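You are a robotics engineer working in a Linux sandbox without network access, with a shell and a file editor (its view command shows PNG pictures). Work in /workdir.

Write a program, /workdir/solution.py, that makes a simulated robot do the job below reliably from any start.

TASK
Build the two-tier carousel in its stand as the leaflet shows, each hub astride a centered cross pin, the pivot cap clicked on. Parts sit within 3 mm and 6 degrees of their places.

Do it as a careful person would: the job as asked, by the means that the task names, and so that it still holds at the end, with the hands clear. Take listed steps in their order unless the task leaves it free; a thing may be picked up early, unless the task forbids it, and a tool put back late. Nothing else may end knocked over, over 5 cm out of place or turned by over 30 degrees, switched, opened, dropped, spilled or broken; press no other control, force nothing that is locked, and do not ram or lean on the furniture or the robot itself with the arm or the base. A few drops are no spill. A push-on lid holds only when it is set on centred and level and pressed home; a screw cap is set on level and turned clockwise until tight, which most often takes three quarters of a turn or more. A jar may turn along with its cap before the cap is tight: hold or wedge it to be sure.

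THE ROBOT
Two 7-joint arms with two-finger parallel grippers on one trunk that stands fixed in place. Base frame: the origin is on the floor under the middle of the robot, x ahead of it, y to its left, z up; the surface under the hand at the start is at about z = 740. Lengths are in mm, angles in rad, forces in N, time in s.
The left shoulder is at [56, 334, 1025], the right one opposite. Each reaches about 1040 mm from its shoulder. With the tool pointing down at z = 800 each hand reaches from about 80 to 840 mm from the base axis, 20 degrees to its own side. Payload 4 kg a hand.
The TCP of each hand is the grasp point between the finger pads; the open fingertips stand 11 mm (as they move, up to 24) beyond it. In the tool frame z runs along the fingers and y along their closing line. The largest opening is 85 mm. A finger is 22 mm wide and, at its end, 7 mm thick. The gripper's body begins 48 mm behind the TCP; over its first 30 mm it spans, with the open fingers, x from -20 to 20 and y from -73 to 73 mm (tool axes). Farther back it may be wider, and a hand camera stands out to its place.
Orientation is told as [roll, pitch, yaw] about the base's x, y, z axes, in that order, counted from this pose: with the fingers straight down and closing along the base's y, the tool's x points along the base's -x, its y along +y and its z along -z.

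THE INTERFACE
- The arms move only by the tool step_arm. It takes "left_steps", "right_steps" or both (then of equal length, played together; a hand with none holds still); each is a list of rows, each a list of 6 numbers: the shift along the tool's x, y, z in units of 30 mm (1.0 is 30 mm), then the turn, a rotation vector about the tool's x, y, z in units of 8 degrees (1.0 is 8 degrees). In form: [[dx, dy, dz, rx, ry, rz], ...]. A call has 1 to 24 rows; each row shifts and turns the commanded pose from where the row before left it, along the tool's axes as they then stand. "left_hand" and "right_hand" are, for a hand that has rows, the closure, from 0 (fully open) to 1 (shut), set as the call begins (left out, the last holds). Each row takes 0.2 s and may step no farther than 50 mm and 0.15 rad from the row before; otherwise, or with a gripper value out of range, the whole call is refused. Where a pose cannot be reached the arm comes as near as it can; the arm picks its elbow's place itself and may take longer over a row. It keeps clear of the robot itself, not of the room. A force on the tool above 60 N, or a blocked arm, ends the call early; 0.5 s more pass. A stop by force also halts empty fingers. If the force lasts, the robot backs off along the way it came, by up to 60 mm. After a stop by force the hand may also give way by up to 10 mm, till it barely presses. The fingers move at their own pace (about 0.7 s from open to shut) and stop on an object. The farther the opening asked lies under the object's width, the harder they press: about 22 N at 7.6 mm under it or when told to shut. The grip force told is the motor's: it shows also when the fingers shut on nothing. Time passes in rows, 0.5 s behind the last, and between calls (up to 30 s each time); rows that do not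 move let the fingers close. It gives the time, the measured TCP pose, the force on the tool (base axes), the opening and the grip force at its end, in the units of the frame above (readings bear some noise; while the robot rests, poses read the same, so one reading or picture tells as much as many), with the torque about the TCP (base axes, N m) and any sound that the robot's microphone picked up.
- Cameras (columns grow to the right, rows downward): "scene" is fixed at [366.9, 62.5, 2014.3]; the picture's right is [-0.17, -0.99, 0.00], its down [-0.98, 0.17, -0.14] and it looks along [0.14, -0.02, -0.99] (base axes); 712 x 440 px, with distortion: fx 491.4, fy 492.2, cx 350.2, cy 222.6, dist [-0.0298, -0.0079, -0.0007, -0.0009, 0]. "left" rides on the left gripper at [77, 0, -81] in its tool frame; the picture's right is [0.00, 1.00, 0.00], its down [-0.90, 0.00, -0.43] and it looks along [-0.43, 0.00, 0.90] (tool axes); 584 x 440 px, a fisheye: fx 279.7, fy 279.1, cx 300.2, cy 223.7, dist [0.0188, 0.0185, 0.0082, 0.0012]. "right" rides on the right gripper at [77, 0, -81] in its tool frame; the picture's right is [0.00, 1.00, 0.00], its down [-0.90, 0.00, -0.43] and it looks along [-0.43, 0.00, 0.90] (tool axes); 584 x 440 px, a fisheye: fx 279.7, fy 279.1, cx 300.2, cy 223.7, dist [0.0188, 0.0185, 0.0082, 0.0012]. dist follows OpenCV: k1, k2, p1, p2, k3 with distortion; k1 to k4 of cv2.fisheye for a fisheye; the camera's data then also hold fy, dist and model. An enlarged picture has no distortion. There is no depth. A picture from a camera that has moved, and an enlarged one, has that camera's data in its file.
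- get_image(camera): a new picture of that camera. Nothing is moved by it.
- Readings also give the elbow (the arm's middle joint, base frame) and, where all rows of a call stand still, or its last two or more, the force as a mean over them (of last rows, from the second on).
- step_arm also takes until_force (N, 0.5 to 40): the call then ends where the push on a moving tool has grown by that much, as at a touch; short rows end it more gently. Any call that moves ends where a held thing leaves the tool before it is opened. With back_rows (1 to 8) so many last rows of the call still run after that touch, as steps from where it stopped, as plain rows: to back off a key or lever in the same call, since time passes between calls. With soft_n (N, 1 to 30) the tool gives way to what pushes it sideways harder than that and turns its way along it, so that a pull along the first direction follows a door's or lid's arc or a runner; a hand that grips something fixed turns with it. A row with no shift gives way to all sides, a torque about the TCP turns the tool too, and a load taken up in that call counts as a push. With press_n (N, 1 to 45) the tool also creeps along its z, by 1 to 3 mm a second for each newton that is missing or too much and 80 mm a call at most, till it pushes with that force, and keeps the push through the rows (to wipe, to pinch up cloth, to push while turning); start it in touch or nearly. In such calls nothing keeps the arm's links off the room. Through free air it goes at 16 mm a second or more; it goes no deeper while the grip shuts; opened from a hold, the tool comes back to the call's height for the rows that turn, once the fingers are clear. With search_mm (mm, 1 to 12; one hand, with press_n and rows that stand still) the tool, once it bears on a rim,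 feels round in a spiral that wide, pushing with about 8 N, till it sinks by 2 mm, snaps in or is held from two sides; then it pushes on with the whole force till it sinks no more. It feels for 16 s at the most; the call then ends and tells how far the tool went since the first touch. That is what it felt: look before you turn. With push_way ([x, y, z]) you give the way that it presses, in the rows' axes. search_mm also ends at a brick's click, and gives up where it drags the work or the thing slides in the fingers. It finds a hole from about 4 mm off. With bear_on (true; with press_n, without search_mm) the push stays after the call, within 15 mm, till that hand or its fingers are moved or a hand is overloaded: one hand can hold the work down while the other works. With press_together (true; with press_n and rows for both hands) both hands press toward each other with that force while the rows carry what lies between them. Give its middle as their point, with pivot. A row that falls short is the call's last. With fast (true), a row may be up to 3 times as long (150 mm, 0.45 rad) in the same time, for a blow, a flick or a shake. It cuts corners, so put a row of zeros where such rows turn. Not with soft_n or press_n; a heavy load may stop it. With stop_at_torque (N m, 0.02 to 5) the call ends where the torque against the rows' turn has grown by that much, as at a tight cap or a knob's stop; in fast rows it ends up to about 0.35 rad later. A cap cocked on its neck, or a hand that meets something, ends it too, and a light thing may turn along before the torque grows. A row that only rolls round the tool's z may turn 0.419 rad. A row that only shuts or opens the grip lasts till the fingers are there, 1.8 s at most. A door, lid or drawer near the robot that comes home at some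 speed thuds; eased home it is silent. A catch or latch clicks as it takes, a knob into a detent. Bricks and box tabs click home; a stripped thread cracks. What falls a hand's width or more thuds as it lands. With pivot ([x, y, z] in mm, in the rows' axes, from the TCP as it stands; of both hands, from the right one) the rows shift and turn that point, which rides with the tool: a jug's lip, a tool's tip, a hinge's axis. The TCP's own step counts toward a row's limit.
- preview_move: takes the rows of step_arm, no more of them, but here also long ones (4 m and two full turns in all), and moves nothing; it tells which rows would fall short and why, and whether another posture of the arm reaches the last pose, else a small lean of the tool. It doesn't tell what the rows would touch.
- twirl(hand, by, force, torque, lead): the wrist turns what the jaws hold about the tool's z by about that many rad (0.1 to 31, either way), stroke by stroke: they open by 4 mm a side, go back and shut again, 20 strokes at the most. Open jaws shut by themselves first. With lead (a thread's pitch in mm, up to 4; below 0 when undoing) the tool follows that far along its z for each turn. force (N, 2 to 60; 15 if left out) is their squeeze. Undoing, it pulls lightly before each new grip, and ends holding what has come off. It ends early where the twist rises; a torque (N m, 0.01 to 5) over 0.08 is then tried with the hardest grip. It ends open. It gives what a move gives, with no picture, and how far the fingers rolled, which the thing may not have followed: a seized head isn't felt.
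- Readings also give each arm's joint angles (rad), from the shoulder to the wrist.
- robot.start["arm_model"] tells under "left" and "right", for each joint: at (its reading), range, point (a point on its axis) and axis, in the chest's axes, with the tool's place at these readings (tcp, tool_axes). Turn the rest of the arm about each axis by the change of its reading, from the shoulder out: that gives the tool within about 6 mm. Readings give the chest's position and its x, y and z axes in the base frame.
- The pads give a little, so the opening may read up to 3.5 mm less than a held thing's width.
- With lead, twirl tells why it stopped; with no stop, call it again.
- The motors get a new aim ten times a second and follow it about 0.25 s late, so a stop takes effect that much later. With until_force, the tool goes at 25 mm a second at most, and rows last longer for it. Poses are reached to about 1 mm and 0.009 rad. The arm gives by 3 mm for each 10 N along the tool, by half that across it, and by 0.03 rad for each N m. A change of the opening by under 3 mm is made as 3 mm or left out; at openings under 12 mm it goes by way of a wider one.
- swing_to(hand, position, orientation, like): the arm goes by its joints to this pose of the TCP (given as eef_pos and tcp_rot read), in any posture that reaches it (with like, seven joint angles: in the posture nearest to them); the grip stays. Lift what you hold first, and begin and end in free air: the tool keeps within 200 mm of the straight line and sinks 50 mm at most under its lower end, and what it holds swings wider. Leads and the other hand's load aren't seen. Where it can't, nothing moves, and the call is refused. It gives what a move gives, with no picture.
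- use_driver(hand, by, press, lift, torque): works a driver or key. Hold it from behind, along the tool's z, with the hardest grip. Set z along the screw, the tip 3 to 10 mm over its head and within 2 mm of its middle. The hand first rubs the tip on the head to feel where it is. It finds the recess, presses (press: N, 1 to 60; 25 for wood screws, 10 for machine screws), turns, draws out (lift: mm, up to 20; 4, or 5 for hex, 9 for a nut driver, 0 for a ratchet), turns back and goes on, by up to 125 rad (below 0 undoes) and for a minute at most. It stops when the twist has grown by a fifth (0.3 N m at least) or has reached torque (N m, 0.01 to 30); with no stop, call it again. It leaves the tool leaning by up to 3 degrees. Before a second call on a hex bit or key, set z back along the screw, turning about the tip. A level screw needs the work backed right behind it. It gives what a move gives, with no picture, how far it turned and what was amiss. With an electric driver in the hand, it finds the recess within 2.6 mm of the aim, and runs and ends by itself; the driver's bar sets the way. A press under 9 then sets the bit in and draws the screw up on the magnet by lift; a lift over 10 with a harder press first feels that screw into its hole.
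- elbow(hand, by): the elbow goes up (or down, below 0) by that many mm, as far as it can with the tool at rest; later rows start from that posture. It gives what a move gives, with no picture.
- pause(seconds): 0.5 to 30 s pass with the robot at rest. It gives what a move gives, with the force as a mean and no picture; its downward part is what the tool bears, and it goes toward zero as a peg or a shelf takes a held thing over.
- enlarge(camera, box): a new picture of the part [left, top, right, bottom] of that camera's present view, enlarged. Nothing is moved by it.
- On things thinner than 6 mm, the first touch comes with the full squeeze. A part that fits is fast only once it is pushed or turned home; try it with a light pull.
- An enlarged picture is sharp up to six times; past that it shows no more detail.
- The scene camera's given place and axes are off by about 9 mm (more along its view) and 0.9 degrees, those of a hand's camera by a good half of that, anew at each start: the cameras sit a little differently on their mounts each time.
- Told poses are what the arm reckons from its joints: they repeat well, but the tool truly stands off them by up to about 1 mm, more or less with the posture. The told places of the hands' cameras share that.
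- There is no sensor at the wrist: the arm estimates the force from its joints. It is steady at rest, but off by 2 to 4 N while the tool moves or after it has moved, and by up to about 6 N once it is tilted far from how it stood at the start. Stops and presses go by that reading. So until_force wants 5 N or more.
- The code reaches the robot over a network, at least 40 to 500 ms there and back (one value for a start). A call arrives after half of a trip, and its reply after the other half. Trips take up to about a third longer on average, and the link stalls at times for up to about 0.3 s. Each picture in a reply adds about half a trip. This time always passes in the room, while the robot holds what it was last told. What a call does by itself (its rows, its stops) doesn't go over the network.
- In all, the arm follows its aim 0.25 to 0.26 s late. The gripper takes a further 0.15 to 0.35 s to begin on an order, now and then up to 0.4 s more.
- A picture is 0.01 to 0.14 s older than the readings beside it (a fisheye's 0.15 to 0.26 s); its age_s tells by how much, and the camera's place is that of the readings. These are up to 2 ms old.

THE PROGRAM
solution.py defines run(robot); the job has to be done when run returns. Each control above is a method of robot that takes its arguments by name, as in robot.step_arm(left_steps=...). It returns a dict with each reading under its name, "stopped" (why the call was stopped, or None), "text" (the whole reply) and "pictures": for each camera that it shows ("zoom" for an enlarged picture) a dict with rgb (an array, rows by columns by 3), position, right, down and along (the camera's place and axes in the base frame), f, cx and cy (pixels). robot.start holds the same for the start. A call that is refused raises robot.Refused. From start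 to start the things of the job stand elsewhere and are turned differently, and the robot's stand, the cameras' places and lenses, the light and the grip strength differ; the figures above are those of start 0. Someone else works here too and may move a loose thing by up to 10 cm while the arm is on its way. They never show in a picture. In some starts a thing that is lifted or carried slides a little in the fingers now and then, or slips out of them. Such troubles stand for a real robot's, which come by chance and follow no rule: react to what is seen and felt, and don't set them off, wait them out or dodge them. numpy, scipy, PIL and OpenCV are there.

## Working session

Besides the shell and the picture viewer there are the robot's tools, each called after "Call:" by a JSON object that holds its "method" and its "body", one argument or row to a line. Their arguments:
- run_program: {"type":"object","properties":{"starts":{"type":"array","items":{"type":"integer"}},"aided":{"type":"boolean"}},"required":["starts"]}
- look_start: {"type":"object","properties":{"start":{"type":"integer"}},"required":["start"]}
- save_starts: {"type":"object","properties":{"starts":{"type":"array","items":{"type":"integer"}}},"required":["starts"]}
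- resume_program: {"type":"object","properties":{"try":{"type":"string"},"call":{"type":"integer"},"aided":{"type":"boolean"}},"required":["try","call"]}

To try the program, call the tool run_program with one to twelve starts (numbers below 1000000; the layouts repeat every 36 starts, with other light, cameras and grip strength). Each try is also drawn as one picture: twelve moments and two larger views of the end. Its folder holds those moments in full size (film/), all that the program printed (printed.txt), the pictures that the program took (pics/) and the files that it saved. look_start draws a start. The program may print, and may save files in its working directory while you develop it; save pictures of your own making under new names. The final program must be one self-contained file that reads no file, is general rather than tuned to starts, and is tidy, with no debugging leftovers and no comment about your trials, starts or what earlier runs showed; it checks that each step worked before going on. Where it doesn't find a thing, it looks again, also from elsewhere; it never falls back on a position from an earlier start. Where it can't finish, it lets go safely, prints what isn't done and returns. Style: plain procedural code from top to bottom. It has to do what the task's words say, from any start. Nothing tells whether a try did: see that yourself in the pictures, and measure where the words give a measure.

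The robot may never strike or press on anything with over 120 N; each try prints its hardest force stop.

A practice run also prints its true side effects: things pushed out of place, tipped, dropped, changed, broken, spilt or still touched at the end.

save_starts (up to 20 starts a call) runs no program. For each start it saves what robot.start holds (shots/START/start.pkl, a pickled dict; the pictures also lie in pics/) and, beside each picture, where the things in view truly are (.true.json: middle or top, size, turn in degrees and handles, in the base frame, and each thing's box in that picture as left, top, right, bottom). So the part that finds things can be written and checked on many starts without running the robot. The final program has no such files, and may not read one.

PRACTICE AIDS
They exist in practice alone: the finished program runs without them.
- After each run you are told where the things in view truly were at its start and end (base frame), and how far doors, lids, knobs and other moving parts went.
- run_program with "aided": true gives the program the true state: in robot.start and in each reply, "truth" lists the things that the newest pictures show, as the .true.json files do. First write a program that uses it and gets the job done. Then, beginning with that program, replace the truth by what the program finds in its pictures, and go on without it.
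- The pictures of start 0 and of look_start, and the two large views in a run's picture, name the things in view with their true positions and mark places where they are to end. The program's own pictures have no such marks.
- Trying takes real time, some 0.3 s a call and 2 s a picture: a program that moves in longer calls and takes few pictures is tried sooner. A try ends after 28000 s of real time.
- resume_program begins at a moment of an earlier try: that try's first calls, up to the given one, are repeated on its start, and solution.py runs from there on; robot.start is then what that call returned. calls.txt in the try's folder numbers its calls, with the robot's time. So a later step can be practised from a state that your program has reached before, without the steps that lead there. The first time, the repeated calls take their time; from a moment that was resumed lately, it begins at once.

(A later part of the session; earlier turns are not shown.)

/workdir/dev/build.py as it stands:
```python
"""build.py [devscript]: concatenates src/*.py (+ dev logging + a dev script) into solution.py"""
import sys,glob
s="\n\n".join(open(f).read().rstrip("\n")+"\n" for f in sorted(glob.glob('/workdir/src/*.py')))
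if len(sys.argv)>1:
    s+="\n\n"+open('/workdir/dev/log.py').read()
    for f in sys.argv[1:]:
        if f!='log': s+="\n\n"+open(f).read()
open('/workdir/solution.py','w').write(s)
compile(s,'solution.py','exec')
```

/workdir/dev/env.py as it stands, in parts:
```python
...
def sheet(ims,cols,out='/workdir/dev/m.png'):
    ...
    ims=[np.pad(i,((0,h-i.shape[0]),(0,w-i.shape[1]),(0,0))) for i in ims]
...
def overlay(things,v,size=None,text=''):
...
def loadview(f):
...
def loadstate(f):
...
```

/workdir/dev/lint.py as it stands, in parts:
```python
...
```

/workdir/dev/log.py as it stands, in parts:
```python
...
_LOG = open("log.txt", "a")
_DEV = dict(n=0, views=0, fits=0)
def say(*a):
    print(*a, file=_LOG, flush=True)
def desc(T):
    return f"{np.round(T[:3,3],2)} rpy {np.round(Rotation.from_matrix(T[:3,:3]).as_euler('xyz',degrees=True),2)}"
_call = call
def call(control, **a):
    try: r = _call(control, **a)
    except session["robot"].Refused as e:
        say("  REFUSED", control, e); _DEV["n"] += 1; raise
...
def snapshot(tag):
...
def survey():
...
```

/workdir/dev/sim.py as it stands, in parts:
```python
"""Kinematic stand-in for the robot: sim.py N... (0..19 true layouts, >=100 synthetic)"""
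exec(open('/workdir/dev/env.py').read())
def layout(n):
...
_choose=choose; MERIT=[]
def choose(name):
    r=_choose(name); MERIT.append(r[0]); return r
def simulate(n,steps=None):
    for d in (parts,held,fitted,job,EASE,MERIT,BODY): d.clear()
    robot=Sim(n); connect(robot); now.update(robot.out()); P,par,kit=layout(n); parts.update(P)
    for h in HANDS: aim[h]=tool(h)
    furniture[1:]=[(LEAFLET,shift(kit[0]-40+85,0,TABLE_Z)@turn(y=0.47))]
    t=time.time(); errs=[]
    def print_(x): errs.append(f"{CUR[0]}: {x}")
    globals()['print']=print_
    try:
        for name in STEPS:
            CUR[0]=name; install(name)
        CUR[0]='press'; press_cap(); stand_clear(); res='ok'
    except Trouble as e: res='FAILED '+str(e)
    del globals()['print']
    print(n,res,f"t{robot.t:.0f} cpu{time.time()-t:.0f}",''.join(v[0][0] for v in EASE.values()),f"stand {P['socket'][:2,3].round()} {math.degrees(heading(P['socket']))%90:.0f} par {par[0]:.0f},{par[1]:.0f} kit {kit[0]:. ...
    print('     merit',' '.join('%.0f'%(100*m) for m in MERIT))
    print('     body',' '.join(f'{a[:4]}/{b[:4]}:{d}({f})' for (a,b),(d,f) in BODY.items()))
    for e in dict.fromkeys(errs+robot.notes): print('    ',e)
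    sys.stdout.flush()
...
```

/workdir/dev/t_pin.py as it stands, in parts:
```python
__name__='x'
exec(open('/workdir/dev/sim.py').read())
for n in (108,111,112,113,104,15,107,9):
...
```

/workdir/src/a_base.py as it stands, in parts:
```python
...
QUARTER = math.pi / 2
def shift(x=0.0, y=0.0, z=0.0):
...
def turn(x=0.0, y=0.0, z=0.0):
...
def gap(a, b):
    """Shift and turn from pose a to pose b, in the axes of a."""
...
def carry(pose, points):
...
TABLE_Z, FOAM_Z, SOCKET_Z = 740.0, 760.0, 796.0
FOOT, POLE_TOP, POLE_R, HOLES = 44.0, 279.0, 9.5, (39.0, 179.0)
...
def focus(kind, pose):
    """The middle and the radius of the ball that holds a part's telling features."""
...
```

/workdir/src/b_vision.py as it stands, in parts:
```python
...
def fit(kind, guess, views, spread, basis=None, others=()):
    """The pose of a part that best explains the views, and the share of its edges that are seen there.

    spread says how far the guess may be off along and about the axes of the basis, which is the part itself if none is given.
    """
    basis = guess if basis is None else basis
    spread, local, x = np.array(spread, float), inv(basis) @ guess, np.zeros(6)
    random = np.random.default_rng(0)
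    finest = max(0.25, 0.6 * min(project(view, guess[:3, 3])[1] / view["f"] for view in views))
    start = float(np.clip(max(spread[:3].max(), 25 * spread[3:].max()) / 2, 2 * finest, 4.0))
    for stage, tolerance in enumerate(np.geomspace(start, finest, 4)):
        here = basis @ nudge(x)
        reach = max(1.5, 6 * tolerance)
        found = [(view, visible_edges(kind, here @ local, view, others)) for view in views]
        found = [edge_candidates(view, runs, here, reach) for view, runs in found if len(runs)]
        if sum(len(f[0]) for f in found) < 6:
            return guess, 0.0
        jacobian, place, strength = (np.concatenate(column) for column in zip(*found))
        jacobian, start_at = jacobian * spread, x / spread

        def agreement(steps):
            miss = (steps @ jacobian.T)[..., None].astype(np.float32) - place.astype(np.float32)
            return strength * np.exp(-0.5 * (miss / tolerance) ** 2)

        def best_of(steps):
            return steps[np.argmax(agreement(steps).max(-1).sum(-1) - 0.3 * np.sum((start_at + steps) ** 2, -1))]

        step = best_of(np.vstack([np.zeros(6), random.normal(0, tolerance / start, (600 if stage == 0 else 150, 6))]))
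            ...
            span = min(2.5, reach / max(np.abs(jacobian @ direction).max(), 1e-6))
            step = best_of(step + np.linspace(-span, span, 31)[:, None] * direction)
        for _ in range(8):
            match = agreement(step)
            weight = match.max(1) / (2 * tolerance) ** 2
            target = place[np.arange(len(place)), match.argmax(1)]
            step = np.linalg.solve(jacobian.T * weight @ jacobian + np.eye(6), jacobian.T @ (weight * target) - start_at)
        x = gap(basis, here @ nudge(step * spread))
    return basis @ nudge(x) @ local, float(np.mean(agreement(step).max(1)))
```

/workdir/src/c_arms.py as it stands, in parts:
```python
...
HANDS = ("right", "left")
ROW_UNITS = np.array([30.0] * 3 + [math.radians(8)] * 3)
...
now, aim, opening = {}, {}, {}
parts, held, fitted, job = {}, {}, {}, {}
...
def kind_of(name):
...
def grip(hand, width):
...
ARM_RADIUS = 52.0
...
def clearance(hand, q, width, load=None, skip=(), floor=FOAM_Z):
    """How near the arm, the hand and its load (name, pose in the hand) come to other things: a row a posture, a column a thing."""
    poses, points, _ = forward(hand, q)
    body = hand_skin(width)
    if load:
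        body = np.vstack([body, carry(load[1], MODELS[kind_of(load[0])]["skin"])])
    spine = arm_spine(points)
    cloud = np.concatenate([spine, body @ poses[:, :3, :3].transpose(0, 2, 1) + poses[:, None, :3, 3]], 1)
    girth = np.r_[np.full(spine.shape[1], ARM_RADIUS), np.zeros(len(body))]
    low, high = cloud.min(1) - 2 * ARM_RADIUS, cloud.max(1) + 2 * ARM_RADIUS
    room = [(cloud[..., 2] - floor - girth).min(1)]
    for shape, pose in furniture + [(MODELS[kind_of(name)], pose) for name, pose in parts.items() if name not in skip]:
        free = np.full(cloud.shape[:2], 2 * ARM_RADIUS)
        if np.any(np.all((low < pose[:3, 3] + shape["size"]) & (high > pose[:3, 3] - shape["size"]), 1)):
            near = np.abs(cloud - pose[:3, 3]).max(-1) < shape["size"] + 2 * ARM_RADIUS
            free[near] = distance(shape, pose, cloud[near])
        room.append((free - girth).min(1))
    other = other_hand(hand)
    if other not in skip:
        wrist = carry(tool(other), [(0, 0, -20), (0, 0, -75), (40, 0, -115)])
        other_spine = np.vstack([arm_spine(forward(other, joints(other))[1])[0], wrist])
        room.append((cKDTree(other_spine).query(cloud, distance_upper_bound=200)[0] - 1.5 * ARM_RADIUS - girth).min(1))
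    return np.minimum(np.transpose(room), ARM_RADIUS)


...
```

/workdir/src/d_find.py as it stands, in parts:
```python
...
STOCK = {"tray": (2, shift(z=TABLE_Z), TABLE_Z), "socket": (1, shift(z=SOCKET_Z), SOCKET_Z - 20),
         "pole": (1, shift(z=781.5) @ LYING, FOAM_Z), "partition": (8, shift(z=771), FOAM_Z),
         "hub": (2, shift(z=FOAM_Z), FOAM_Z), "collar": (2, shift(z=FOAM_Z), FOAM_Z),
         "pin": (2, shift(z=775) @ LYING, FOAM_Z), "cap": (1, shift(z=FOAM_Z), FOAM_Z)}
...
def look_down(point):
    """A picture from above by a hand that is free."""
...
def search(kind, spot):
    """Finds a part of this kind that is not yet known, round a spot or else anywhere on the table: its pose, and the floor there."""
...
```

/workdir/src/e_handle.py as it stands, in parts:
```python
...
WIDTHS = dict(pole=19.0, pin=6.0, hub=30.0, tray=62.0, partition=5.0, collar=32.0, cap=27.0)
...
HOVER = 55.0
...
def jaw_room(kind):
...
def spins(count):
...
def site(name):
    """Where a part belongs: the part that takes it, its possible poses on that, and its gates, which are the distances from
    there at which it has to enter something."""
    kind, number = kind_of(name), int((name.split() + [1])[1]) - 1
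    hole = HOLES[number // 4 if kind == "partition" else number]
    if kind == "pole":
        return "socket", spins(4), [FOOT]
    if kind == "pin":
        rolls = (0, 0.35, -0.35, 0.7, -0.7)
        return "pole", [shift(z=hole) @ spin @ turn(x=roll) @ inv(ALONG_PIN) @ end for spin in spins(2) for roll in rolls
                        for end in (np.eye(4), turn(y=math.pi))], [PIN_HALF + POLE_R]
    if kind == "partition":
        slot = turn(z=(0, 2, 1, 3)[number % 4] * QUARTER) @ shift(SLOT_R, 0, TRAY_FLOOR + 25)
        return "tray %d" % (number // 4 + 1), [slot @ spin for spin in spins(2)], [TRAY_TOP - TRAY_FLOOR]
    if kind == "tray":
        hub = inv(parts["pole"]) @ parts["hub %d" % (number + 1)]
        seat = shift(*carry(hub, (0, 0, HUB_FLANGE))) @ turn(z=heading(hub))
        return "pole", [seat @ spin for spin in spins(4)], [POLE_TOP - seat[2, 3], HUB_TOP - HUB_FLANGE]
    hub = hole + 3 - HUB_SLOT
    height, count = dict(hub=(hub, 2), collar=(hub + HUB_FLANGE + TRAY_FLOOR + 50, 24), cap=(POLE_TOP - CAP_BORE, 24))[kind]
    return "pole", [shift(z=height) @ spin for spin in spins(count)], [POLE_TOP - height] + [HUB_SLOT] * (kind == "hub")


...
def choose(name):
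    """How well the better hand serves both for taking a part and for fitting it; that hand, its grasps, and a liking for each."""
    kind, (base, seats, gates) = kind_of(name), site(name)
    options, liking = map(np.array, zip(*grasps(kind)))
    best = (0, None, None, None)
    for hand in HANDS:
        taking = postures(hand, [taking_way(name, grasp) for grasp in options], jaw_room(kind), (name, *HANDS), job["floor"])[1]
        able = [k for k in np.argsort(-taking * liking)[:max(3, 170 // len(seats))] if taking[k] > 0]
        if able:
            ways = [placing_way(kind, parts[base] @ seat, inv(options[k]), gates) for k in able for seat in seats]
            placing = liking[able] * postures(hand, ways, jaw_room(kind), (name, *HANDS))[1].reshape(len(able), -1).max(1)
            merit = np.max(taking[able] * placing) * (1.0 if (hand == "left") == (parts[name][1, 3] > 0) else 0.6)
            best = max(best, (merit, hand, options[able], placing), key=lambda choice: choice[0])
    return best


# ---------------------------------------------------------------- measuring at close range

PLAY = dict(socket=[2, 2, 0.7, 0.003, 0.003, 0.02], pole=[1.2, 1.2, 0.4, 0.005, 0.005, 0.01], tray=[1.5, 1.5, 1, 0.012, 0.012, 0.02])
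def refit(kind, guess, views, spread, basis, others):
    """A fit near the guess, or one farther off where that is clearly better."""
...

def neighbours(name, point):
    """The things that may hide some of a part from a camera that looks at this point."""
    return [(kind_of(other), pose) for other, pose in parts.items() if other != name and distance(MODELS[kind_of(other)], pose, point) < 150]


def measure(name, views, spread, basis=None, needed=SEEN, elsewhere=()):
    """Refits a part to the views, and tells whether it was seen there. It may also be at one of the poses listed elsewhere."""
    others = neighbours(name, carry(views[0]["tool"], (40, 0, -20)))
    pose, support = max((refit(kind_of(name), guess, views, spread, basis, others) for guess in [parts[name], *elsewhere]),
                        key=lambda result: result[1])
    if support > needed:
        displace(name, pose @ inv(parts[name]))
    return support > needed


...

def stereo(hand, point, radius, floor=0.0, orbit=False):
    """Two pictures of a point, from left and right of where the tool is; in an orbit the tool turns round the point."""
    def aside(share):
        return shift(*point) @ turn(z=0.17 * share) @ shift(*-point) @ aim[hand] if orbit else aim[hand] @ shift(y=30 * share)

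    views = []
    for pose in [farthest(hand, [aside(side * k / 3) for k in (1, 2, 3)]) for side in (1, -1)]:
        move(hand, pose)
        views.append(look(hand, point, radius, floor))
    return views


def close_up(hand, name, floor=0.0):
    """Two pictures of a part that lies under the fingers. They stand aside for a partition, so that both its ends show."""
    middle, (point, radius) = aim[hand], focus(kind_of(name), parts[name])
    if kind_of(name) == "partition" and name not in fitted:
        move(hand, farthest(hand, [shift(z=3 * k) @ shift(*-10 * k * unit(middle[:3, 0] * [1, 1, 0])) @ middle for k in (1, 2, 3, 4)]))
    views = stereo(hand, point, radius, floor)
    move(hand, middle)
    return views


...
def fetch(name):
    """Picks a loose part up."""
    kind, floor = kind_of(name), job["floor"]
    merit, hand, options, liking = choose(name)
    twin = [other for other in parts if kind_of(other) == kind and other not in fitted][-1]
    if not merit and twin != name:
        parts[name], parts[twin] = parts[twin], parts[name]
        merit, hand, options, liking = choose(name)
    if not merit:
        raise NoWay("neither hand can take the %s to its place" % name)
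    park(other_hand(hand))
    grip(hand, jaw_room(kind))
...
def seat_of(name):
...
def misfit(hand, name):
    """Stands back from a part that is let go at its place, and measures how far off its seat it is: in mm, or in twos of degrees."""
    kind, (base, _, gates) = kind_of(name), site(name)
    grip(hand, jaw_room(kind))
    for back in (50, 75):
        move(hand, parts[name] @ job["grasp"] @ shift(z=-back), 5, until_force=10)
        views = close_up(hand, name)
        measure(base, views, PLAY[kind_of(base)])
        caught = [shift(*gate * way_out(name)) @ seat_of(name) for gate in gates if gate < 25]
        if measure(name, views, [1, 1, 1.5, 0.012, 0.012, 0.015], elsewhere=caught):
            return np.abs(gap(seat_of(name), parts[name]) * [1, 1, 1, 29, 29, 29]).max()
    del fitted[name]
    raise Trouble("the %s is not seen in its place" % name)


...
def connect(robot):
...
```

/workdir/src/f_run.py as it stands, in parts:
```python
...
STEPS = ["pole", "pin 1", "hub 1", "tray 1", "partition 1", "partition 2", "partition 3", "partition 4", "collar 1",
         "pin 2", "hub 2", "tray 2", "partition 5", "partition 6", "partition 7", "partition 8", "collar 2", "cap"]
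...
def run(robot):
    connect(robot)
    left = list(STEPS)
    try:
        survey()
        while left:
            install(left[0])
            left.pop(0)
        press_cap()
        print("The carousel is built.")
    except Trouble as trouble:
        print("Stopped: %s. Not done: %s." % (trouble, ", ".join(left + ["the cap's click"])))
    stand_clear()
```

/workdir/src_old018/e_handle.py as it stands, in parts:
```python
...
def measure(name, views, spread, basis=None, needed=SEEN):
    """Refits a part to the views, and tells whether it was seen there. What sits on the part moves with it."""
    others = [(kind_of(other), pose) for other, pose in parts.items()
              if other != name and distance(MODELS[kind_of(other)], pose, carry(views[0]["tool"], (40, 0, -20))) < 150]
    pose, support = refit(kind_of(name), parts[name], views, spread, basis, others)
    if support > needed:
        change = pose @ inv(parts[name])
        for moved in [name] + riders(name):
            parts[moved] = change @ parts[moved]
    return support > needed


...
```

```bash
cd /workdir && python3 - <<'EOF'
s=open('src/e_handle.py').read()
s=s.replace('return "socket", spins(4), [FOOT]','return "socket", spins(2), [FOOT]')
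s=s.replace('''def choose(name):''','''def choose(name, floor=FOAM_Z):''').replace('''(name, *HANDS), job["floor"])[1]''','''(name, *HANDS), floor)[1]''')
s=s.replace('merit, hand, options, liking = choose(name)','merit, hand, options, liking = choose(name, floor)')
s=s.replace('''# ---------------------------------------------------------------- measuring at close range
''','''def plan_holes():
    """The socket takes the pole either way round; its frame is turned to the way that suits both the pole and the pins."""
    lying, merits = parts["pole"], []
    sockets = [parts["socket"], parts["socket"] @ turn(z=QUARTER)]
    for socket in sockets:
        parts.update(socket=socket, pole=socket)
        pins = min(choose("pin 1")[0], choose("pin 2")[0])
        parts["pole"] = lying
        merits.append(pins * choose("pole")[0] ** 0.5)
    parts["socket"] = sockets[np.argmax(merits)]


# ---------------------------------------------------------------- measuring at close range
''')
open('src/e_handle.py','w').write(s)
s=open('src/f_run.py').read()
s=s.replace("        survey()\n","        survey()\n        plan_holes()\n")
open('src/f_run.py','w').write(s)
s=open('src/c_arms.py').read()
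s=s.replace("girth = np.r_[np.full(spine.shape[1], ARM_RADIUS), np.zeros(len(body))]","girth = np.r_[np.full(spine.shape[1], ARM_RADIUS), np.where(body[:, 2] < -45, 4, 0)]")
open('src/c_arms.py','w').write(s)
s=open('dev/sim.py').read()
s=s.replace("def choose(name):\n    r=_choose(name);","def choose(*a):\n    r=_choose(*a);").replace("    try:\n        for name in STEPS","    plan_holes(); MERIT.append(-0.01)\n    try:\n        for name in STEPS")
s=s.replace("    print('     body'","    if 0: print('     body'")
open('dev/sim.py','w').write(s)
EOF
export OMP_NUM_THREADS=1 OPENBLAS_NUM_THREADS=1; (timeout 570 python3 dev/sim.py 108 111 112 113 104 15 107 > /tmp/a.txt 2>&1 &) ; timeout 570 python3 dev/sim.py 10 9 4 115 116 117 118 2>&1 | tail -60; sleep 20; cat /tmp/a.txt
```

```text
10 ok t997 cpu54 rrrlllllrrrrllllrr stand [508. -75.] 68 par 784,382 kit 825,-312,0
     merit 17 16 8 22 19 18 -1 18 20 25 23 6 44 36 7 24 16 34 38 39 37 34 55 27 22
     partition 1: TOUCH pole 0.5 in misfit
9 ok t988 cpu70 rrllllllrrrrllllrr stand [ 344. -154.] 56 par 625,283 kit 671,-442,0
     merit 14 6 16 20 19 14 -1 14 24 18 26 40 42 35 42 22 18 19 32 44 54 46 54 32 22
4 ok t975 cpu62 rrrlllllrrrrllllrr stand [505. -86.] 12 par 765,386 kit 827,-340,3
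     merit 20 17 0 12 14 19 -1 19 13 23 22 39 9 36 14 25 11 45 29 43 37 33 68 32 22
115 ok t987 cpu97 rrrlllllrrrrllllrr stand [515.  35.] 47 par 777,486 kit 830,-222,-3
     merit 12 8 22 23 12 16 -1 16 20 18 17 37 35 6 35 24 12 45 32 47 50 36 62 32 22
     partition 3: TOUCH pole 0.4 in misfit
116 ok t997 cpu87 rrllllllrrrrllllrr stand [429. -49.] 60 par 683,336 kit 717,-361,-2
     merit 11 13 24 22 23 12 -1 12 21 24 26 45 37 40 29 26 20 37 37 49 51 47 63 31 22
117 ok t995 cpu69 rrrlllllrrrrllllrr stand [320. 102.] 31 par 618,486 kit 683,-224,-4
     merit 19 19 10 5 14 21 -1 10 22 23 15 45 40 15 35 25 22 47 35 50 55 50 73 31 22
118 ok t1007 cpu57 rrrrllllrrrrllllrr stand [402. 104.] 15 par 734,486 kit 782,-181,-1
     merit 18 21 21 19 19 19 -1 21 19 28 11 42 32 28 30 25 18 53 37 44 55 49 75 25 22
108 ok t977 cpu64 rrllllllrrrrllllrr stand [ 320. -134.] 30 par 628,286 kit 674,-383,-1
     merit 10 0 23 21 19 8 -1 8 25 9 18 41 42 36 34 22 22 17 34 38 42 47 69 26 22
111 ok t1006 cpu65 rrrlllllrrrrllllrr stand [448. -15.] 44 par 718,336 kit 787,-328,-3
     merit 3 6 15 19 16 7 -1 7 22 20 17 37 34 31 32 25 20 36 32 42 49 45 73 30 22
112 ok t1003 cpu72 rrrrllllrrrrllllrr stand [ 331. -155.] 19 par 682,286 kit 738,-434,-2
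     merit 10 0 17 16 18 3 -1 3 24 15 10 27 37 43 39 20 24 42 34 36 39 46 68 29 21
113 ok t984 cpu98 rrrrllllrrrrllllrr stand [ 393. -105.] 41 par 668,286 kit 725,-441,-5
     merit 1 1 25 22 22 2 -1 2 24 20 15 37 38 35 33 26 21 36 34 33 38 45 77 33 22
104 ok t1001 cpu57 rrrlllllrrrrllllrr stand [ 442. -116.] 32 par 779,286 kit 834,-422,2
     merit 22 15 0 1 1 8 -1 8 1 6 15 34 23 5 38 25 1 25 31 46 45 22 46 32 22
     partition 3: TOUCH pole 0.5 in misfit
15 ok t986 cpu73 rrrlllllrrrrllllrr stand [399.   4.] 38 par 642,433 kit 728,-212,4
     merit 3 6 25 22 19 4 -1 4 23 20 17 22 33 47 42 25 23 30 35 47 52 48 75 32 22
107 ok t982 cpu76 rrrlllllrrrrllllrr stand [356.  99.] 31 par 625,486 kit 672,-176,-4
     merit 13 18 21 19 19 11 -1 11 22 24 14 47 42 48 23 25 25 47 35 43 52 50 75 31 22
```

```bash
cd /workdir && python3 - <<'EOF'
s=open('dev/log.py').read()
s=s.replace('''def say(*a):
    print(*a, file=_LOG, flush=True)
''','''def say(*a):
    _LOG.write(" ".join(map(str, a)) + "\\n"); _LOG.flush()
_print = print
def print(*a):
    say("PRINT", *a)
    if not str(a[0]).startswith("Trouble"): _print(*a)
''')
open('dev/log.py','w').write(s)

s=open('src/b_vision.py').read()
s=s.replace('''    random = np.random.default_rng(0)
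''','''    random, expected = np.random.default_rng(0), 0
''')
s=s.replace('''        jacobian, start_at = jacobian * spread, x / spread
''','''        jacobian, start_at, expected = jacobian * spread, x / spread, expected or len(place)
''')
s=s.replace("float(np.mean(agreement(step).max(1)))","float(np.sum(agreement(step).max(1)) / max(len(place), expected))")
open('src/b_vision.py','w').write(s)

s=open('src/e_handle.py').read()
s=s.replace('''    pose, support = max((refit(kind_of(name), guess, views, spread, basis, others) for guess in [parts[name], *elsewhere]),
                        key=lambda result: result[1])
''','''    pose, support = refit(kind_of(name), parts[name], views, spread, basis, others)
    for result in [refit(kind_of(name), guess, views, spread, basis, others) for guess in elsewhere]:
        if result[1] > support + 0.07:
            pose, support = result
''')
s=s.replace('''def stereo(hand, point, radius, floor=0.0, orbit=False):''','''def stereo(hand, point, radius, floor=0.0, reach=30, orbit=False):''').replace("aim[hand] @ shift(y=30 * share)","aim[hand] @ shift(y=reach * share)")
s=s.replace('''    views = stereo(hand, point, radius, floor)
    move(hand, middle)''','''    views = stereo(hand, point, radius, floor, 50 if kind_of(name) == "partition" and name in fitted else 30)
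    move(hand, middle)''')
s=s.replace('''            return np.abs(gap(seat_of(name), parts[name]) * [1, 1, 1, 29, 29, 29]).max()
''','''            offset = gap(seat_of(name), parts[name]) * [1, 1, 1, 29, 29, 29]
            offset[2] = offset[2] if kind == "pin" else max(0, offset[2] - 0.7)
            return np.abs(offset).max()
''')
open('src/e_handle.py','w').write(s)
EOF
cat > dev/r_drop.py <<'EOF'
import json as _json
def truth_near(kind, p):
    t = now.get("truth") or []
    t = t["things"] if isinstance(t, dict) else t
    return [(x["name"], x["centre"], x["yaw"], x["tilt"], x["foot_top_z"]) for x in t if kind in x["name"] and norm(np.array(x["centre"][:2]) - p[:2]) < 130]
_move = move
def move(hand, goal, pace=25.0, **o):
    import sys
    if hand in held and sys._getframe(1).f_code.co_name == "fetch" and pace == 15:
        h = _R.uniform(0, 40); _move(hand, shift(z=h) @ aim[hand], 15)
        name, in_hand = held.pop(hand); opening[hand] = WIDTHS[kind_of(name)] + 3.5
        rows = [(gap(aim[hand], shift(z=5) @ aim[hand]) / ROW_UNITS).tolist()] * 5
        call("step_arm", **{hand + "_steps": rows, hand + "_hand": 1 - opening[hand] / 85}); aim[hand] = shift(z=25) @ aim[hand]
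        parts[name] = job["origin"]; say("DROP", name, "from", round(25 + h), "grasp", desc(job["grasp"]))
        return
    return _move(hand, goal, pace, **o)
def run(robot):
    global _R
    connect(robot); _R = np.random.default_rng(int(abs(now["left_eef_pos"][0]) * 10))
    survey(); plan_holes()
    for name in ["partition 1", "partition 3", "partition 5", "partition 7", "partition 2", "partition 4", "partition 6", "pin 1", "pin 2", "cap", "collar 1", "hub 1", "collar 2", "hub 2", "pole"]:
        job.clear(); job["floor"] = STOCK[kind_of(name)][2]
        try:
            fetch(name); hand = job["hand"]
            grip(hand, jaw_room(kind_of(name)))
            move(hand, shift(z=HOVER) @ parts[name] @ job["grasp"] if aim[hand][2, 3] < (parts[name] @ job["grasp"])[2, 3] + HOVER else aim[hand])
            v = close_up(hand, name, job["floor"]); o = look_down(parts[name][:3, 3])
            say("LANDED", name, "views", [x["id"] for x in v], o["id"], "origin", desc(job["origin"]), truth_near(kind_of(name), job["origin"][:3, 3]))
            snapshot("drop_" + name.replace(" ", ""))
        except Trouble as e:
            say("FAILED", name, e)
EOF
python3 dev/build.py dev/r_drop.py && python3 dev/lint.py | head
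```

```text
unused edges in fourfold
unused z in distance
unused radius in distance
unused bottom in skin
unused top in skin
unused middle in edge_candidates
unused kind in fit
unused others in fit
unused width in postures
unused skip in postures
```

Call:
{"method": "run_program", "body": {
  "starts": [2,13,16],
  "aided": true
}}

```text
start 2: the program ran to its end; ended at 602 s after 408 calls; force stops 0; side effects: none; picture: runs/020_start2/film.png
truly, at the start (base frame, mm): carousel stand middle [364.0, -95.0, 768.0], turned -41.0 degrees; carousel pole middle [671.0, -375.0, 781.0], turned -5.0 degrees; cross pin middle [545.0, -542.0, 775.0], turned -95.0 degrees; tray hub middle [597.0, -250.0, 778.0], turned -95.0 degrees; carousel tray middle [335.0, 274.0, 753.0], turned 125.0 degrees; tray partition middle [615.0, 336.0, 771.0], turned 0.0 degrees; tray partition middle [615.0, 300.0, 771.0], turned 0.0 degrees; tray partition middle [615.0, 264.0, 771.0], turned 0.0 degrees; tray partition middle [615.0, 228.0, 771.0], turned 0.0 degrees; retaining collar middle [584.0, -397.0, 769.0], turned -95.0 degrees; cross pin middle [585.0, -546.0, 775.0], turned -95.0 degrees; tray hub middle [590.0, -323.0, 778.0], turned -95.0 degrees; carousel tray middle [340.0, -408.0, 753.0], turned -91.0 degrees; tray partition middle [615.0, 192.0, 771.0], turned 0.0 degrees; tray partition middle [615.0, 156.0, 771.0], turned 0.0 degrees; tray partition middle [615.0, 120.0, 771.0], turned 0.0 degrees
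truly, at the end (base frame, mm): carousel stand middle [364.0, -95.0, 768.0], turned -41.0 degrees; carousel pole middle [671.0, -375.0, 781.0], turned -5.0 degrees; cross pin middle [543.0, -539.0, 776.0], turned -103.0 degrees; tray hub middle [597.0, -251.0, 778.0], turned -95.0 degrees; carousel tray middle [335.0, 274.0, 753.0], turned 125.0 degrees; tray partition middle [615.0, 338.0, 771.0], turned 0.0 degrees; tray partition middle [615.0, 298.0, 771.0], turned 0.0 degrees; tray partition middle [617.0, 264.0, 771.0], turned 0.0 degrees; tray partition middle [617.0, 228.0, 771.0], turned 0.0 degrees; retaining collar middle [584.0, -397.0, 769.0], turned -95.0 degrees; cross pin middle [585.0, -546.0, 775.0], turned -95.0 degrees; tray hub middle [590.0, -323.0, 778.0], turned -95.0 degrees; carousel tray middle [340.0, -408.0, 753.0], turned -91.0 degrees; tray partition middle [616.0, 190.0, 771.0], turned 0.0 degrees; tray partition middle [619.0, 159.0, 778.0], turned 1.0 degrees; tray partition middle [614.0, 118.0, 771.0], turned 0.0 degrees

start 13: the program ran to its end; ended at 540 s after 393 calls; force stops 0; side effects: none; picture: runs/020_start13/film.png
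truly, at the start (base frame, mm): carousel stand middle [489.0, -69.0, 768.0], turned 82.0 degrees; carousel pole middle [805.0, -275.0, 781.0], turned 6.0 degrees; cross pin middle [715.0, -463.0, 775.0], turned -84.0 degrees; tray hub middle [708.0, -167.0, 778.0], turned -84.0 degrees; carousel tray middle [489.0, 298.0, 753.0], turned 116.0 degrees; tray partition middle [765.0, 436.0, 771.0], turned 0.0 degrees; tray partition middle [765.0, 400.0, 771.0], turned 0.0 degrees; tray partition middle [765.0, 364.0, 771.0], turned 0.0 degrees; tray partition middle [765.0, 328.0, 771.0], turned 0.0 degrees; retaining collar middle [724.0, -314.0, 769.0], turned -84.0 degrees; cross pin middle [755.0, -459.0, 775.0], turned -84.0 degrees; tray hub middle [716.0, -240.0, 778.0], turned -84.0 degrees; carousel tray middle [471.0, -363.0, 753.0], turned 5.0 degrees; tray partition middle [765.0, 292.0, 771.0], turned 0.0 degrees; tray partition middle [765.0, 256.0, 771.0], turned 0.0 degrees; tray partition middle [765.0, 220.0, 771.0], turned 0.0 degrees
truly, at the end (base frame, mm): carousel stand middle [489.0, -69.0, 768.0], turned 82.0 degrees; carousel pole middle [806.0, -275.0, 781.0], turned 6.0 degrees; cross pin middle [714.0, -457.0, 775.0], turned -84.0 degrees; tray hub middle [708.0, -167.0, 778.0], turned -84.0 degrees; carousel tray middle [489.0, 298.0, 753.0], turned 116.0 degrees; tray partition middle [764.0, 436.0, 771.0], turned 0.0 degrees; tray partition middle [765.0, 400.0, 771.0], turned 0.0 degrees; tray partition middle [765.0, 364.0, 771.0], turned 0.0 degrees; tray partition middle [767.0, 328.0, 771.0], turned 0.0 degrees; retaining collar middle [724.0, -314.0, 769.0], turned -84.0 degrees; cross pin middle [755.0, -459.0, 775.0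], turned -84.0 degrees; tray hub middle [716.0, -240.0, 778.0], turned -84.0 degrees; carousel tray middle [471.0, -363.0, 753.0], turned 5.0 degrees; tray partition middle [764.0, 292.0, 771.0], turned 0.0 degrees; tray partition middle [758.0, 255.0, 778.0], turned 0.0 degrees; tray partition middle [767.0, 220.0, 771.0], turned 0.0 degrees

start 16: the program ran to its end; ended at 597 s after 396 calls; force stops 0; side effects: none; picture: runs/020_start16/film.png
truly, at the start (base frame, mm): carousel stand middle [444.0, 59.0, 768.0], turned 177.0 degrees; carousel pole middle [831.0, -222.0, 781.0], turned -4.0 degrees; cross pin middle [708.0, -391.0, 775.0], turned -94.0 degrees; tray hub middle [755.0, -99.0, 778.0], turned -94.0 degrees; carousel tray middle [528.0, 425.0, 753.0], turned -85.0 degrees; tray partition middle [769.0, 436.0, 771.0], turned 0.0 degrees; tray partition middle [769.0, 400.0, 771.0], turned 0.0 degrees; tray partition middle [770.0, 364.0, 771.0], turned 0.0 degrees; tray partition middle [770.0, 328.0, 771.0], turned 0.0 degrees; retaining collar middle [744.0, -245.0, 769.0], turned -94.0 degrees; cross pin middle [748.0, -394.0, 775.0], turned -94.0 degrees; tray hub middle [749.0, -172.0, 778.0], turned -94.0 degrees; carousel tray middle [493.0, -306.0, 753.0], turned -166.0 degrees; tray partition middle [770.0, 292.0, 771.0], turned 0.0 degrees; tray partition middle [770.0, 256.0, 771.0], turned 0.0 degrees; tray partition middle [770.0, 220.0, 771.0], turned 0.0 degrees
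truly, at the end (base frame, mm): carousel stand middle [444.0, 59.0, 768.0], turned 177.0 degrees; carousel pole middle [830.0, -222.0, 781.0], turned -4.0 degrees; cross pin middle [709.0, -387.0, 775.0], turned -94.0 degrees; tray hub middle [755.0, -99.0, 778.0], turned -94.0 degrees; carousel tray middle [528.0, 425.0, 753.0], turned -85.0 degrees; tray partition middle [771.0, 436.0, 771.0], turned 0.0 degrees; tray partition middle [768.0, 401.0, 771.0], turned 0.0 degrees; tray partition middle [768.0, 365.0, 771.0], turned 0.0 degrees; tray partition middle [768.0, 328.0, 771.0], turned 0.0 degrees; retaining collar middle [744.0, -245.0, 769.0], turned -94.0 degrees; cross pin middle [748.0, -394.0, 775.0], turned -94.0 degrees; tray hub middle [749.0, -172.0, 778.0], turned -94.0 degrees; carousel tray middle [493.0, -306.0, 753.0], turned -166.0 degrees; tray partition middle [771.0, 292.0, 771.0], turned 0.0 degrees; tray partition middle [772.0, 257.0, 771.0], turned 0.0 degrees; tray partition middle [770.0, 220.0, 771.0], turned 1.0 degrees
```

```bash
cd /workdir; python3 - <<'EOF'
import re,ast,numpy as np
for r in (2,13,16):
    print('==',r)
    for l in open(f'runs/020_start{r}/log.txt'):
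        if l.startswith('DROP'): h=re.search(r'from (\d+)',l)[1]
        if l.startswith(('FAILED',)) or 'SLIP' in l: print(l[:160].rstrip())
        if l.startswith('LANDED'):
            name=l[7:l.index(' views')]; o=np.array(re.search(r'origin \[([^\]]*)\]',l)[1].split(),float); t=ast.literal_eval(l[l.rindex('] [')+2:] if '] [(' not in l else l[l.index('] [(')+2:])
            t=min(t,key=lambda x:np.hypot(x[1][0]-o[0],x[1][1]-o[1])) if t else None
            print(name,'h',h,re.search(r'views (.*) origin',l)[1],None if t is None else ((np.array(t[1])-o).round().tolist(),t[2:]))
EOF
```

```text
== 2
partition 1 h 32 [124, 127] 132 ([-0.0, 2.0, -0.0], (0.0, 7, [746.0, 796.0]))
partition 3 h 45 [157, 160] 164 ([2.0, -0.0, -1.0], (0.0, 0, [746.0, 796.0]))
partition 5 h 33 [192, 195] 201 ([2.0, -2.0, 1.0], (0.0, 7, [746.0, 796.0]))
partition 7 h 32 [228, 231] 237 ([-0.0, -2.0, 1.0], (0.0, 4, [746.0, 796.0]))
partition 2 h 47 [262, 265] 269 ([-0.0, -2.0, -0.0], (0.0, 7, [746.0, 796.0]))
partition 4 h 29 [296, 299] 305 ([2.0, 0.0, 1.0], (0.0, 0, [746.0, 796.0]))
partition 6 h 63 [332, 335] 341 ([4.0, 3.0, 8.0], (1.0, 11, [746.0, 810.0]))
FAILED pin 1 neither hand can take the pin 1 to its place
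pin 2 h 34 [368, 371] 375 ([-2.0, 4.0, 1.0], (-103.0, 23, [770.0, 783.0]))
FAILED cap neither hand can take the cap to its place
FAILED collar 1 neither hand can take the collar 1 to its place
FAILED hub 1 neither hand can take the hub 1 to its place
FAILED collar 2 neither hand can take the collar 2 to its place
FAILED hub 2 neither hand can take the hub 2 to its place
pole h 42 [400, 403] 408 ([-11.0, -117.0, -0.0], (-5.0, 90, [771.0, 792.0]))
== 13
partition 1 h 45 [123, 126] 130 ([-0.0, 1.0, 2.0], (0.0, 3, [746.0, 796.0]))
partition 3 h 45 [155, 158] 162 ([-0.0, 0.0, 1.0], (0.0, 0, [746.0, 796.0]))
partition 5 h 59 [187, 190] 194 ([-1.0, 0.0, 2.0], (0.0, 0, [746.0, 796.0]))
partition 7 h 35 [222, 225] 231 ([1.0, -2.0, -1.0], (0.0, 3, [746.0, 796.0]))
partition 2 h 56 [256, 259] 263 ([0.0, 0.0, 2.0], (0.0, 0, [746.0, 796.0]))
partition 4 h 42 [288, 291] 295 ([1.0, 0.0, 1.0], (0.0, 0, [746.0, 796.0]))
partition 6 h 62 [321, 324] 329 ([-7.0, -1.0, 8.0], (0.0, 8, [746.0, 811.0]))
FAILED pin 1 neither hand can take the pin 1 to its place
pin 2 h 61 [354, 357] 361 ([-1.0, 7.0, -1.0], (-84.0, 23, [771.0, 779.0]))
FAILED cap neither hand can take the cap to its place
FAILED collar 1 neither hand can take the collar 1 to its place
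FAILED hub 1 neither hand can take the hub 1 to its place
FAILED collar 2 neither hand can take the collar 2 to its place
FAILED hub 2 neither hand can take the hub 2 to its place
pole h 50 [386, 389] 393 ([14.0, -116.0, -1.0], (6.0, 90, [768.0, 795.0]))
== 16
partition 1 h 56 [123, 126] 130 ([2.0, -1.0, 1.0], (0.0, 0, [746.0, 796.0]))
partition 3 h 46 [155, 158] 162 ([-1.0, 1.0, 1.0], (0.0, 0, [746.0, 796.0]))
partition 5 h 38 [187, 190] 194 ([-0.0, 1.0, -1.0], (0.0, 0, [746.0, 796.0]))
partition 7 h 62 [219, 222] 226 ([-1.0, 1.0, -0.0], (1.0, 0, [746.0, 796.0]))
partition 2 h 65 [255, 258] 262 ([-1.0, 1.0, 2.0], (0.0, 0, [746.0, 796.0]))
partition 4 h 27 [291, 294] 298 ([-1.0, 1.0, 2.0], (0.0, 0, [746.0, 796.0]))
partition 6 h 60 [324, 327] 332 ([2.0, 2.0, 1.0], (0.0, 0, [746.0, 796.0]))
FAILED pin 1 neither hand can take the pin 1 to its place
pin 2 h 29 [357, 360] 364 ([0.0, 5.0, -1.0], (-94.0, 23, [771.0, 779.0]))
FAILED cap neither hand can take the cap to its place
FAILED collar 1 neither hand can take the collar 1 to its place
FAILED hub 1 neither hand can take the hub 1 to its place
FAILED collar 2 neither hand can take the collar 2 to its place
FAILED hub 2 neither hand can take the hub 2 to its place
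pole h 38 [389, 392] 396 ([-10.0, -117.0, -2.0], (-4.0, 90, [771.0, 792.0]))
```

```bash
cd /workdir && cat > dev/t_drop.py <<'EOF'
exec(open('/workdir/dev/env.py').read())
import ast
ims=[]
for r in sys.argv[2:]:
    for l in open(f'/workdir/runs/{r}/log.txt'):
        if not l.startswith('LANDED'): continue
        name=l[7:l.index(' views')]; kind=kind_of(name)
        if not re.search(sys.argv[1],name): continue
        ids=ast.literal_eval(re.search(r'views (\[[^\]]*\])',l)[1])
        loadstate(f'/workdir/runs/{r}/s_drop_{name.replace(" ","")}.pkl')
        views=[loadview(f'/workdir/runs/{r}/v{i:04d}.pkl') for i in ids]
        o=job['origin']; point,_=focus(kind,o); t=ast.literal_eval(l[l.index('] [(')+2:]) if '] [(' in l else []
        t=min(t,key=lambda x:np.hypot(x[1][0]-o[0,3],x[1][1]-o[1,3])) if t else None
        others=neighbours(name,carry(views[0]['tool'],(40,0,-20)))
        tilt=0.02 if kind in('partition','pole') else 0.003
        a=refit(kind,o,views,[2,2,0.7,tilt,tilt,0.025],shift(*point),others)
        t0=time.time()
        b=max((fit(kind,g,views,[2,2,1.5,0.03,0.03,0.03],shift(*point),others) for g in upsets(kind,o)),key=lambda x:x[1]); b=fit(kind,b[0],views,[2,2,1.5,0.03,0.03,0.03],shift(*point),others)
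        print(r[4:],name,f'{a[1]:.2f}',desc(a[0]),f'| {b[1]:.2f}',desc(b[0]),t[1:4] if t else '',f'{time.time()-t0:.0f}s')
        ims.append(overlay([(kind,b[0],others)],views[0],440,f'{r} {name} {b[1]:.2f}'))
sheet(ims[:12],min(4,len(ims)))
EOF
python3 - <<'EOF'
s=open('/workdir/src/e_handle.py').read()
s=s.replace('''def neighbours(name, point):''','''def upsets(kind, pose):
    """Poses in which a part may have come to rest if it fell back to where it was."""
    if kind == "partition":
        return [pose @ shift(-5 * end, 0, 7 * abs(end)) @ turn(y=0.125 * end) @ turn(x=side) for end in (0, 1, -1) for side in (0, 0.1, -0.1)]
    if kind == "pole":
        return [pose @ turn(z=roll) for roll in np.arange(-1.5, 1.6, 0.25)]
    if kind == "pin":
        return [shift(z=4 * abs(end)) @ pose @ shift(z=along) @ turn(0.09 * end, 0.12 * side)
                for along in (0, 7, -7) for end, side in [(0, 0), *product((1, -1), (0, 1, -1))]]
    return [pose]


def neighbours(name, point):''')
open('/workdir/src/e_handle.py','w').write(s)
EOF
python3 dev/t_drop.py 'pin|pole|partition [16]' 020_start2 020_start13 020_start16
```

```text
start2 partition 1 0.45 [614.63 340.63 770.91] rpy [-1.06  0.05 -0.43] | 0.62 [614.87 337.98 770.84] rpy [-8.21 -0.07  0.22] ([615.0, 338.0, 771.0], 0.0, 7) 1s
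start2 partition 6 0.46 [618.32 162.28 773.8 ] rpy [-1.53  0.3   2.61] | 0.71 [619.52 158.99 777.76] rpy [-7.54 -7.88  1.05] ([619.0, 159.0, 778.0], 1.0, 11) 1s
start2 pin 2 0.48 [ 542.84 -540.82  775.21] rpy [ 90.09  -0.01 -12.03] | 0.58 [ 542.93 -539.14  776.25] rpy [ 86.34  -0.54 -13.  ] ([543.0, -539.0, 776.0], -103.0, 23) 2s
start2 pole 0.53 [ 681.1  -258.01  781.13] rpy [90.53  6.95 -4.78] | 0.52 [ 681.19 -258.24  781.4 ] rpy [90.52 12.39 -4.96] ([671.0, -375.0, 781.0], -5.0, 90) 1s
start13 partition 1 0.60 [765.93 438.4  768.87] rpy [ 0.08  0.12 -0.26] | 0.62 [765.9  437.44 768.91] rpy [-2.19  0.29 -0.25] ([764.0, 437.0, 771.0], 0.0, 3) 1s
start13 partition 6 0.32 [766.88 255.23 770.76] rpy [-0.32  0.69 -1.64] | 0.59 [757.77 251.88 777.14] rpy [-4.85  7.59  0.32] ([758.0, 255.0, 778.0], 0.0, 8) 1s
start13 pin 2 0.62 [ 714.33 -456.51  774.82] rpy [90.26  0.    5.63] | 0.62 [ 714.33 -456.47  774.79] rpy [90.31  0.    5.63] ([714.0, -457.0, 775.0], -84.0, 23) 2s
start13 pole 0.43 [ 793.43 -158.85  782.24] rpy [89.61 -0.62  6.11] | 0.57 [ 793.31 -158.9   782.42] rpy [89.9  30.26  6.29] ([806.0, -275.0, 781.0], 6.0, 90) 2s
start16 partition 1 0.65 [770.28 434.26 770.09] rpy [-0.08  0.06  0.23] | 0.65 [770.37 434.2  769.9 ] rpy [-0.22 -0.14  0.21] ([771.0, 435.0, 771.0], 0.0, 0) 1s
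start16 partition 6 0.62 [770.46 256.54 770.26] rpy [-0.01  0.08  0.22] | 0.62 [770.38 256.55 770.35] rpy [-0.01  0.12  0.21] ([772.0, 257.0, 771.0], 0.0, 0) 1s
start16 pin 2 0.61 [ 708.86 -387.71  776.43] rpy [ 89.95  -0.   175.98] | 0.61 [ 708.87 -387.6   776.39] rpy [ 89.93  -0.   175.98] ([709.0, -387.0, 775.0], -94.0, 23) 2s
start16 pole 0.49 [ 839.3  -104.7   782.85] rpy [90.22 -0.16 -4.52] | 0.49 [ 839.25 -104.74  782.91] rpy [90.23  0.39 -4.46] ([830.0, -222.0, 781.0], -4.0, 90) 2s
```

View /workdir/dev/m.png

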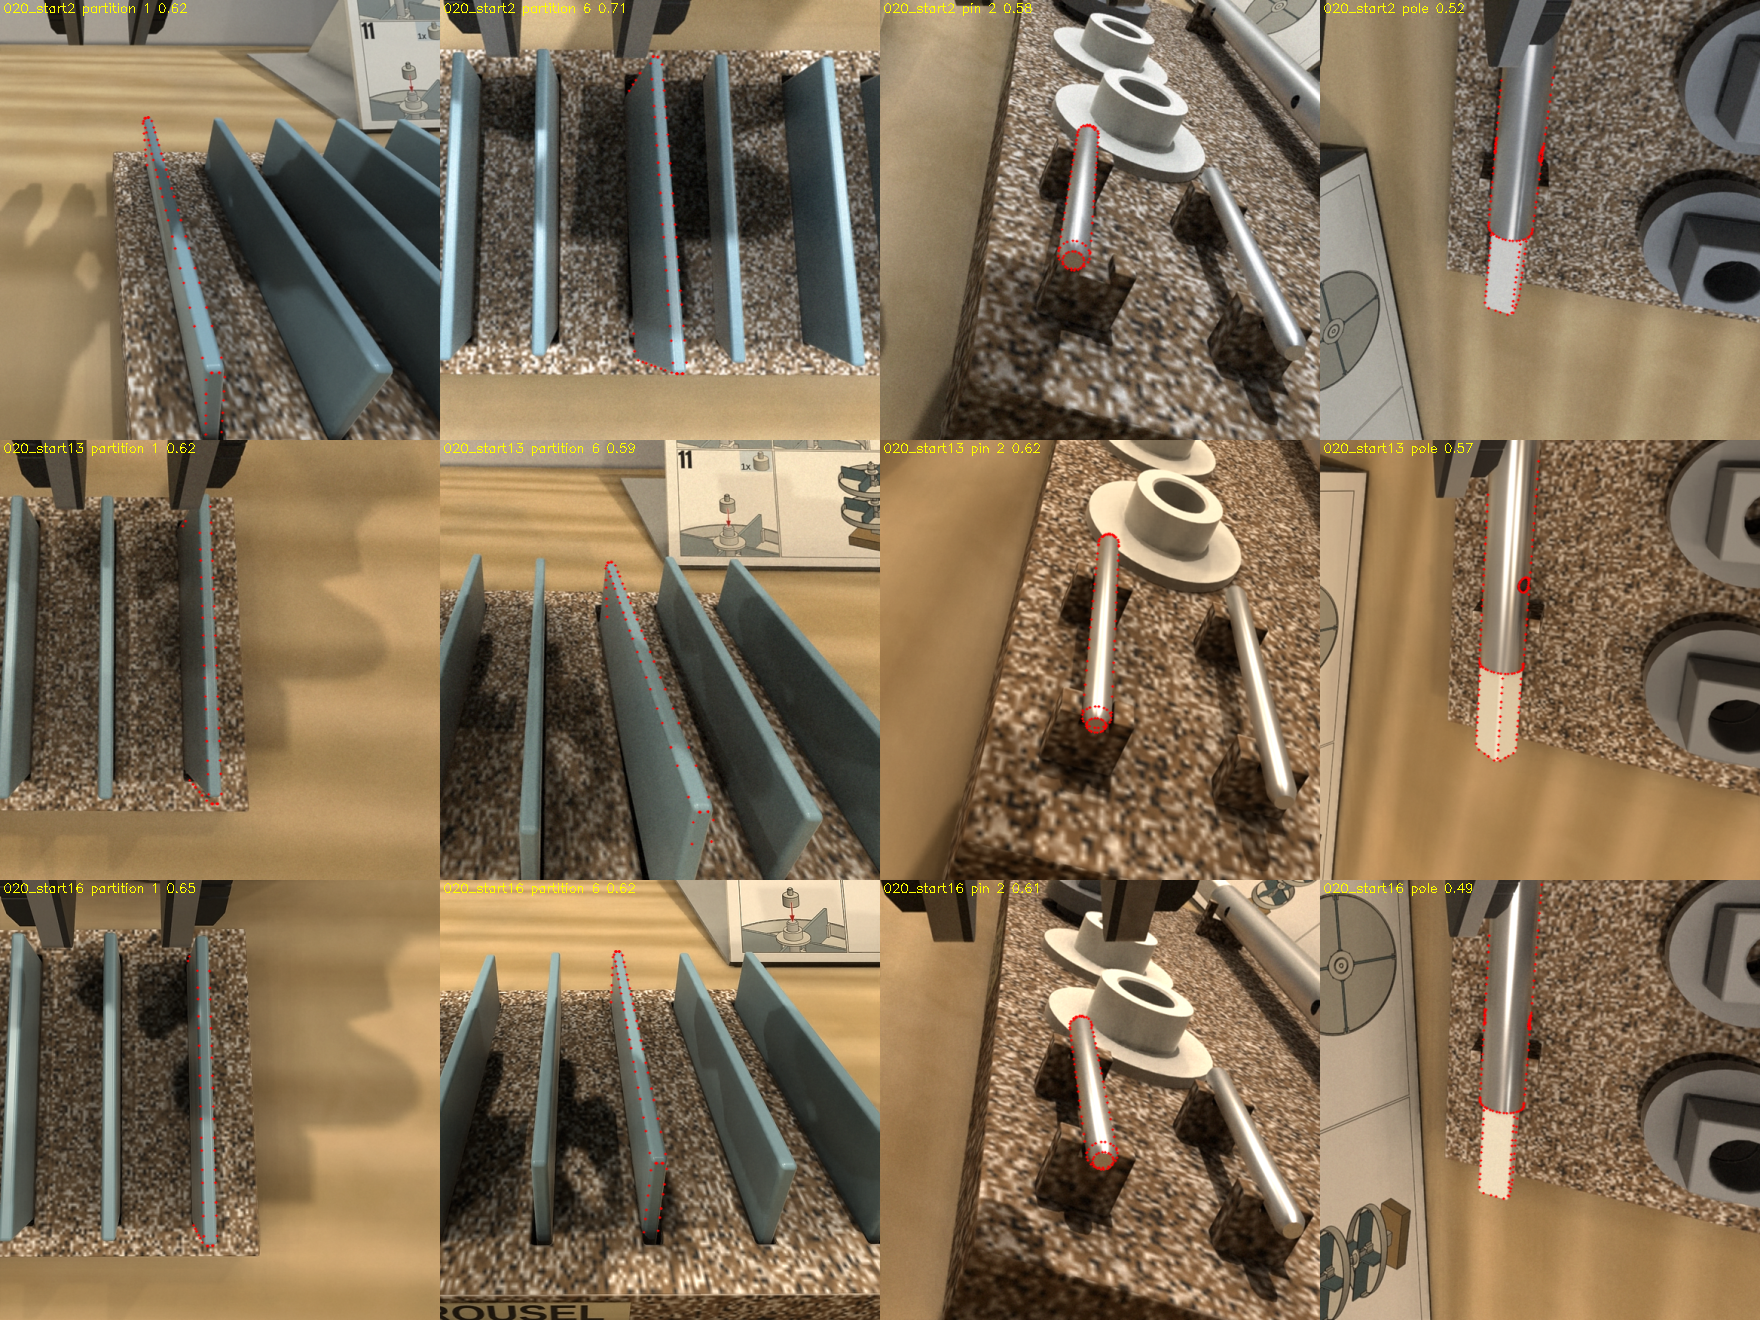

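```bash
cd /workdir && python3 - <<'EOF'
import re,numpy as np
for r in (1,7):
    last=None; ctx=''
    for l in open(f'runs/019_start{r}/log.txt'):
        if l.startswith(('>>','=====')): ctx=l.strip()
        m=re.match(r'\s+fit(\d+) (tray|pole|socket) v.*?s=(\S+) d=\[[^\]]*\] \[([^\]]*)\] rpy \[([^\]]*)\]',l)
        if m and 'fetch' not in ctx:
            p=np.array(m[4].split(),float)
            if last is None or np.hypot(*(p-last)[:2])>1.5: print(r,m[1],m[2],m[3],p,m[5],ctx)
            last=p
EOF
grep -c "not where it was" runs/019_start*/log.txt
```

```text
1 5 socket 0.60 [489.4  -49.01 795.75]  -0.01   0.07 150.2  >> feed right
1 21 pole 0.59 [491.09 -45.89 796.12] -0.08 -0.04 60.46 >> enter right 42.5
1 25 pole 0.53 [491.12 -45.66 796.22] -0.09 -0.04 60.44 >> enter right 42.5
1 32 pole 0.41 [492.03 -46.38 795.86] -0.09 -0.07 60.42 >> witness right
7 5 socket 0.65 [ 413.96 -156.8   796.61] -0.01  0.01 81.   >> feed right
7 11 pole 0.53 [ 414.75 -158.96  795.73] -1.02 -0.52 -7.01 >> misfit right pole
7 16 pole 0.55 [ 415.15 -157.42  796.04] -0.04 -0.38 -7.04 >> present right
runs/019_start1/log.txt:4
runs/019_start10/log.txt:0
runs/019_start11/log.txt:0
runs/019_start3/log.txt:0
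runs/019_start4/log.txt:0
runs/019_start6/log.txt:0
runs/019_start7/log.txt:0
runs/019_start9/log.txt:2
```

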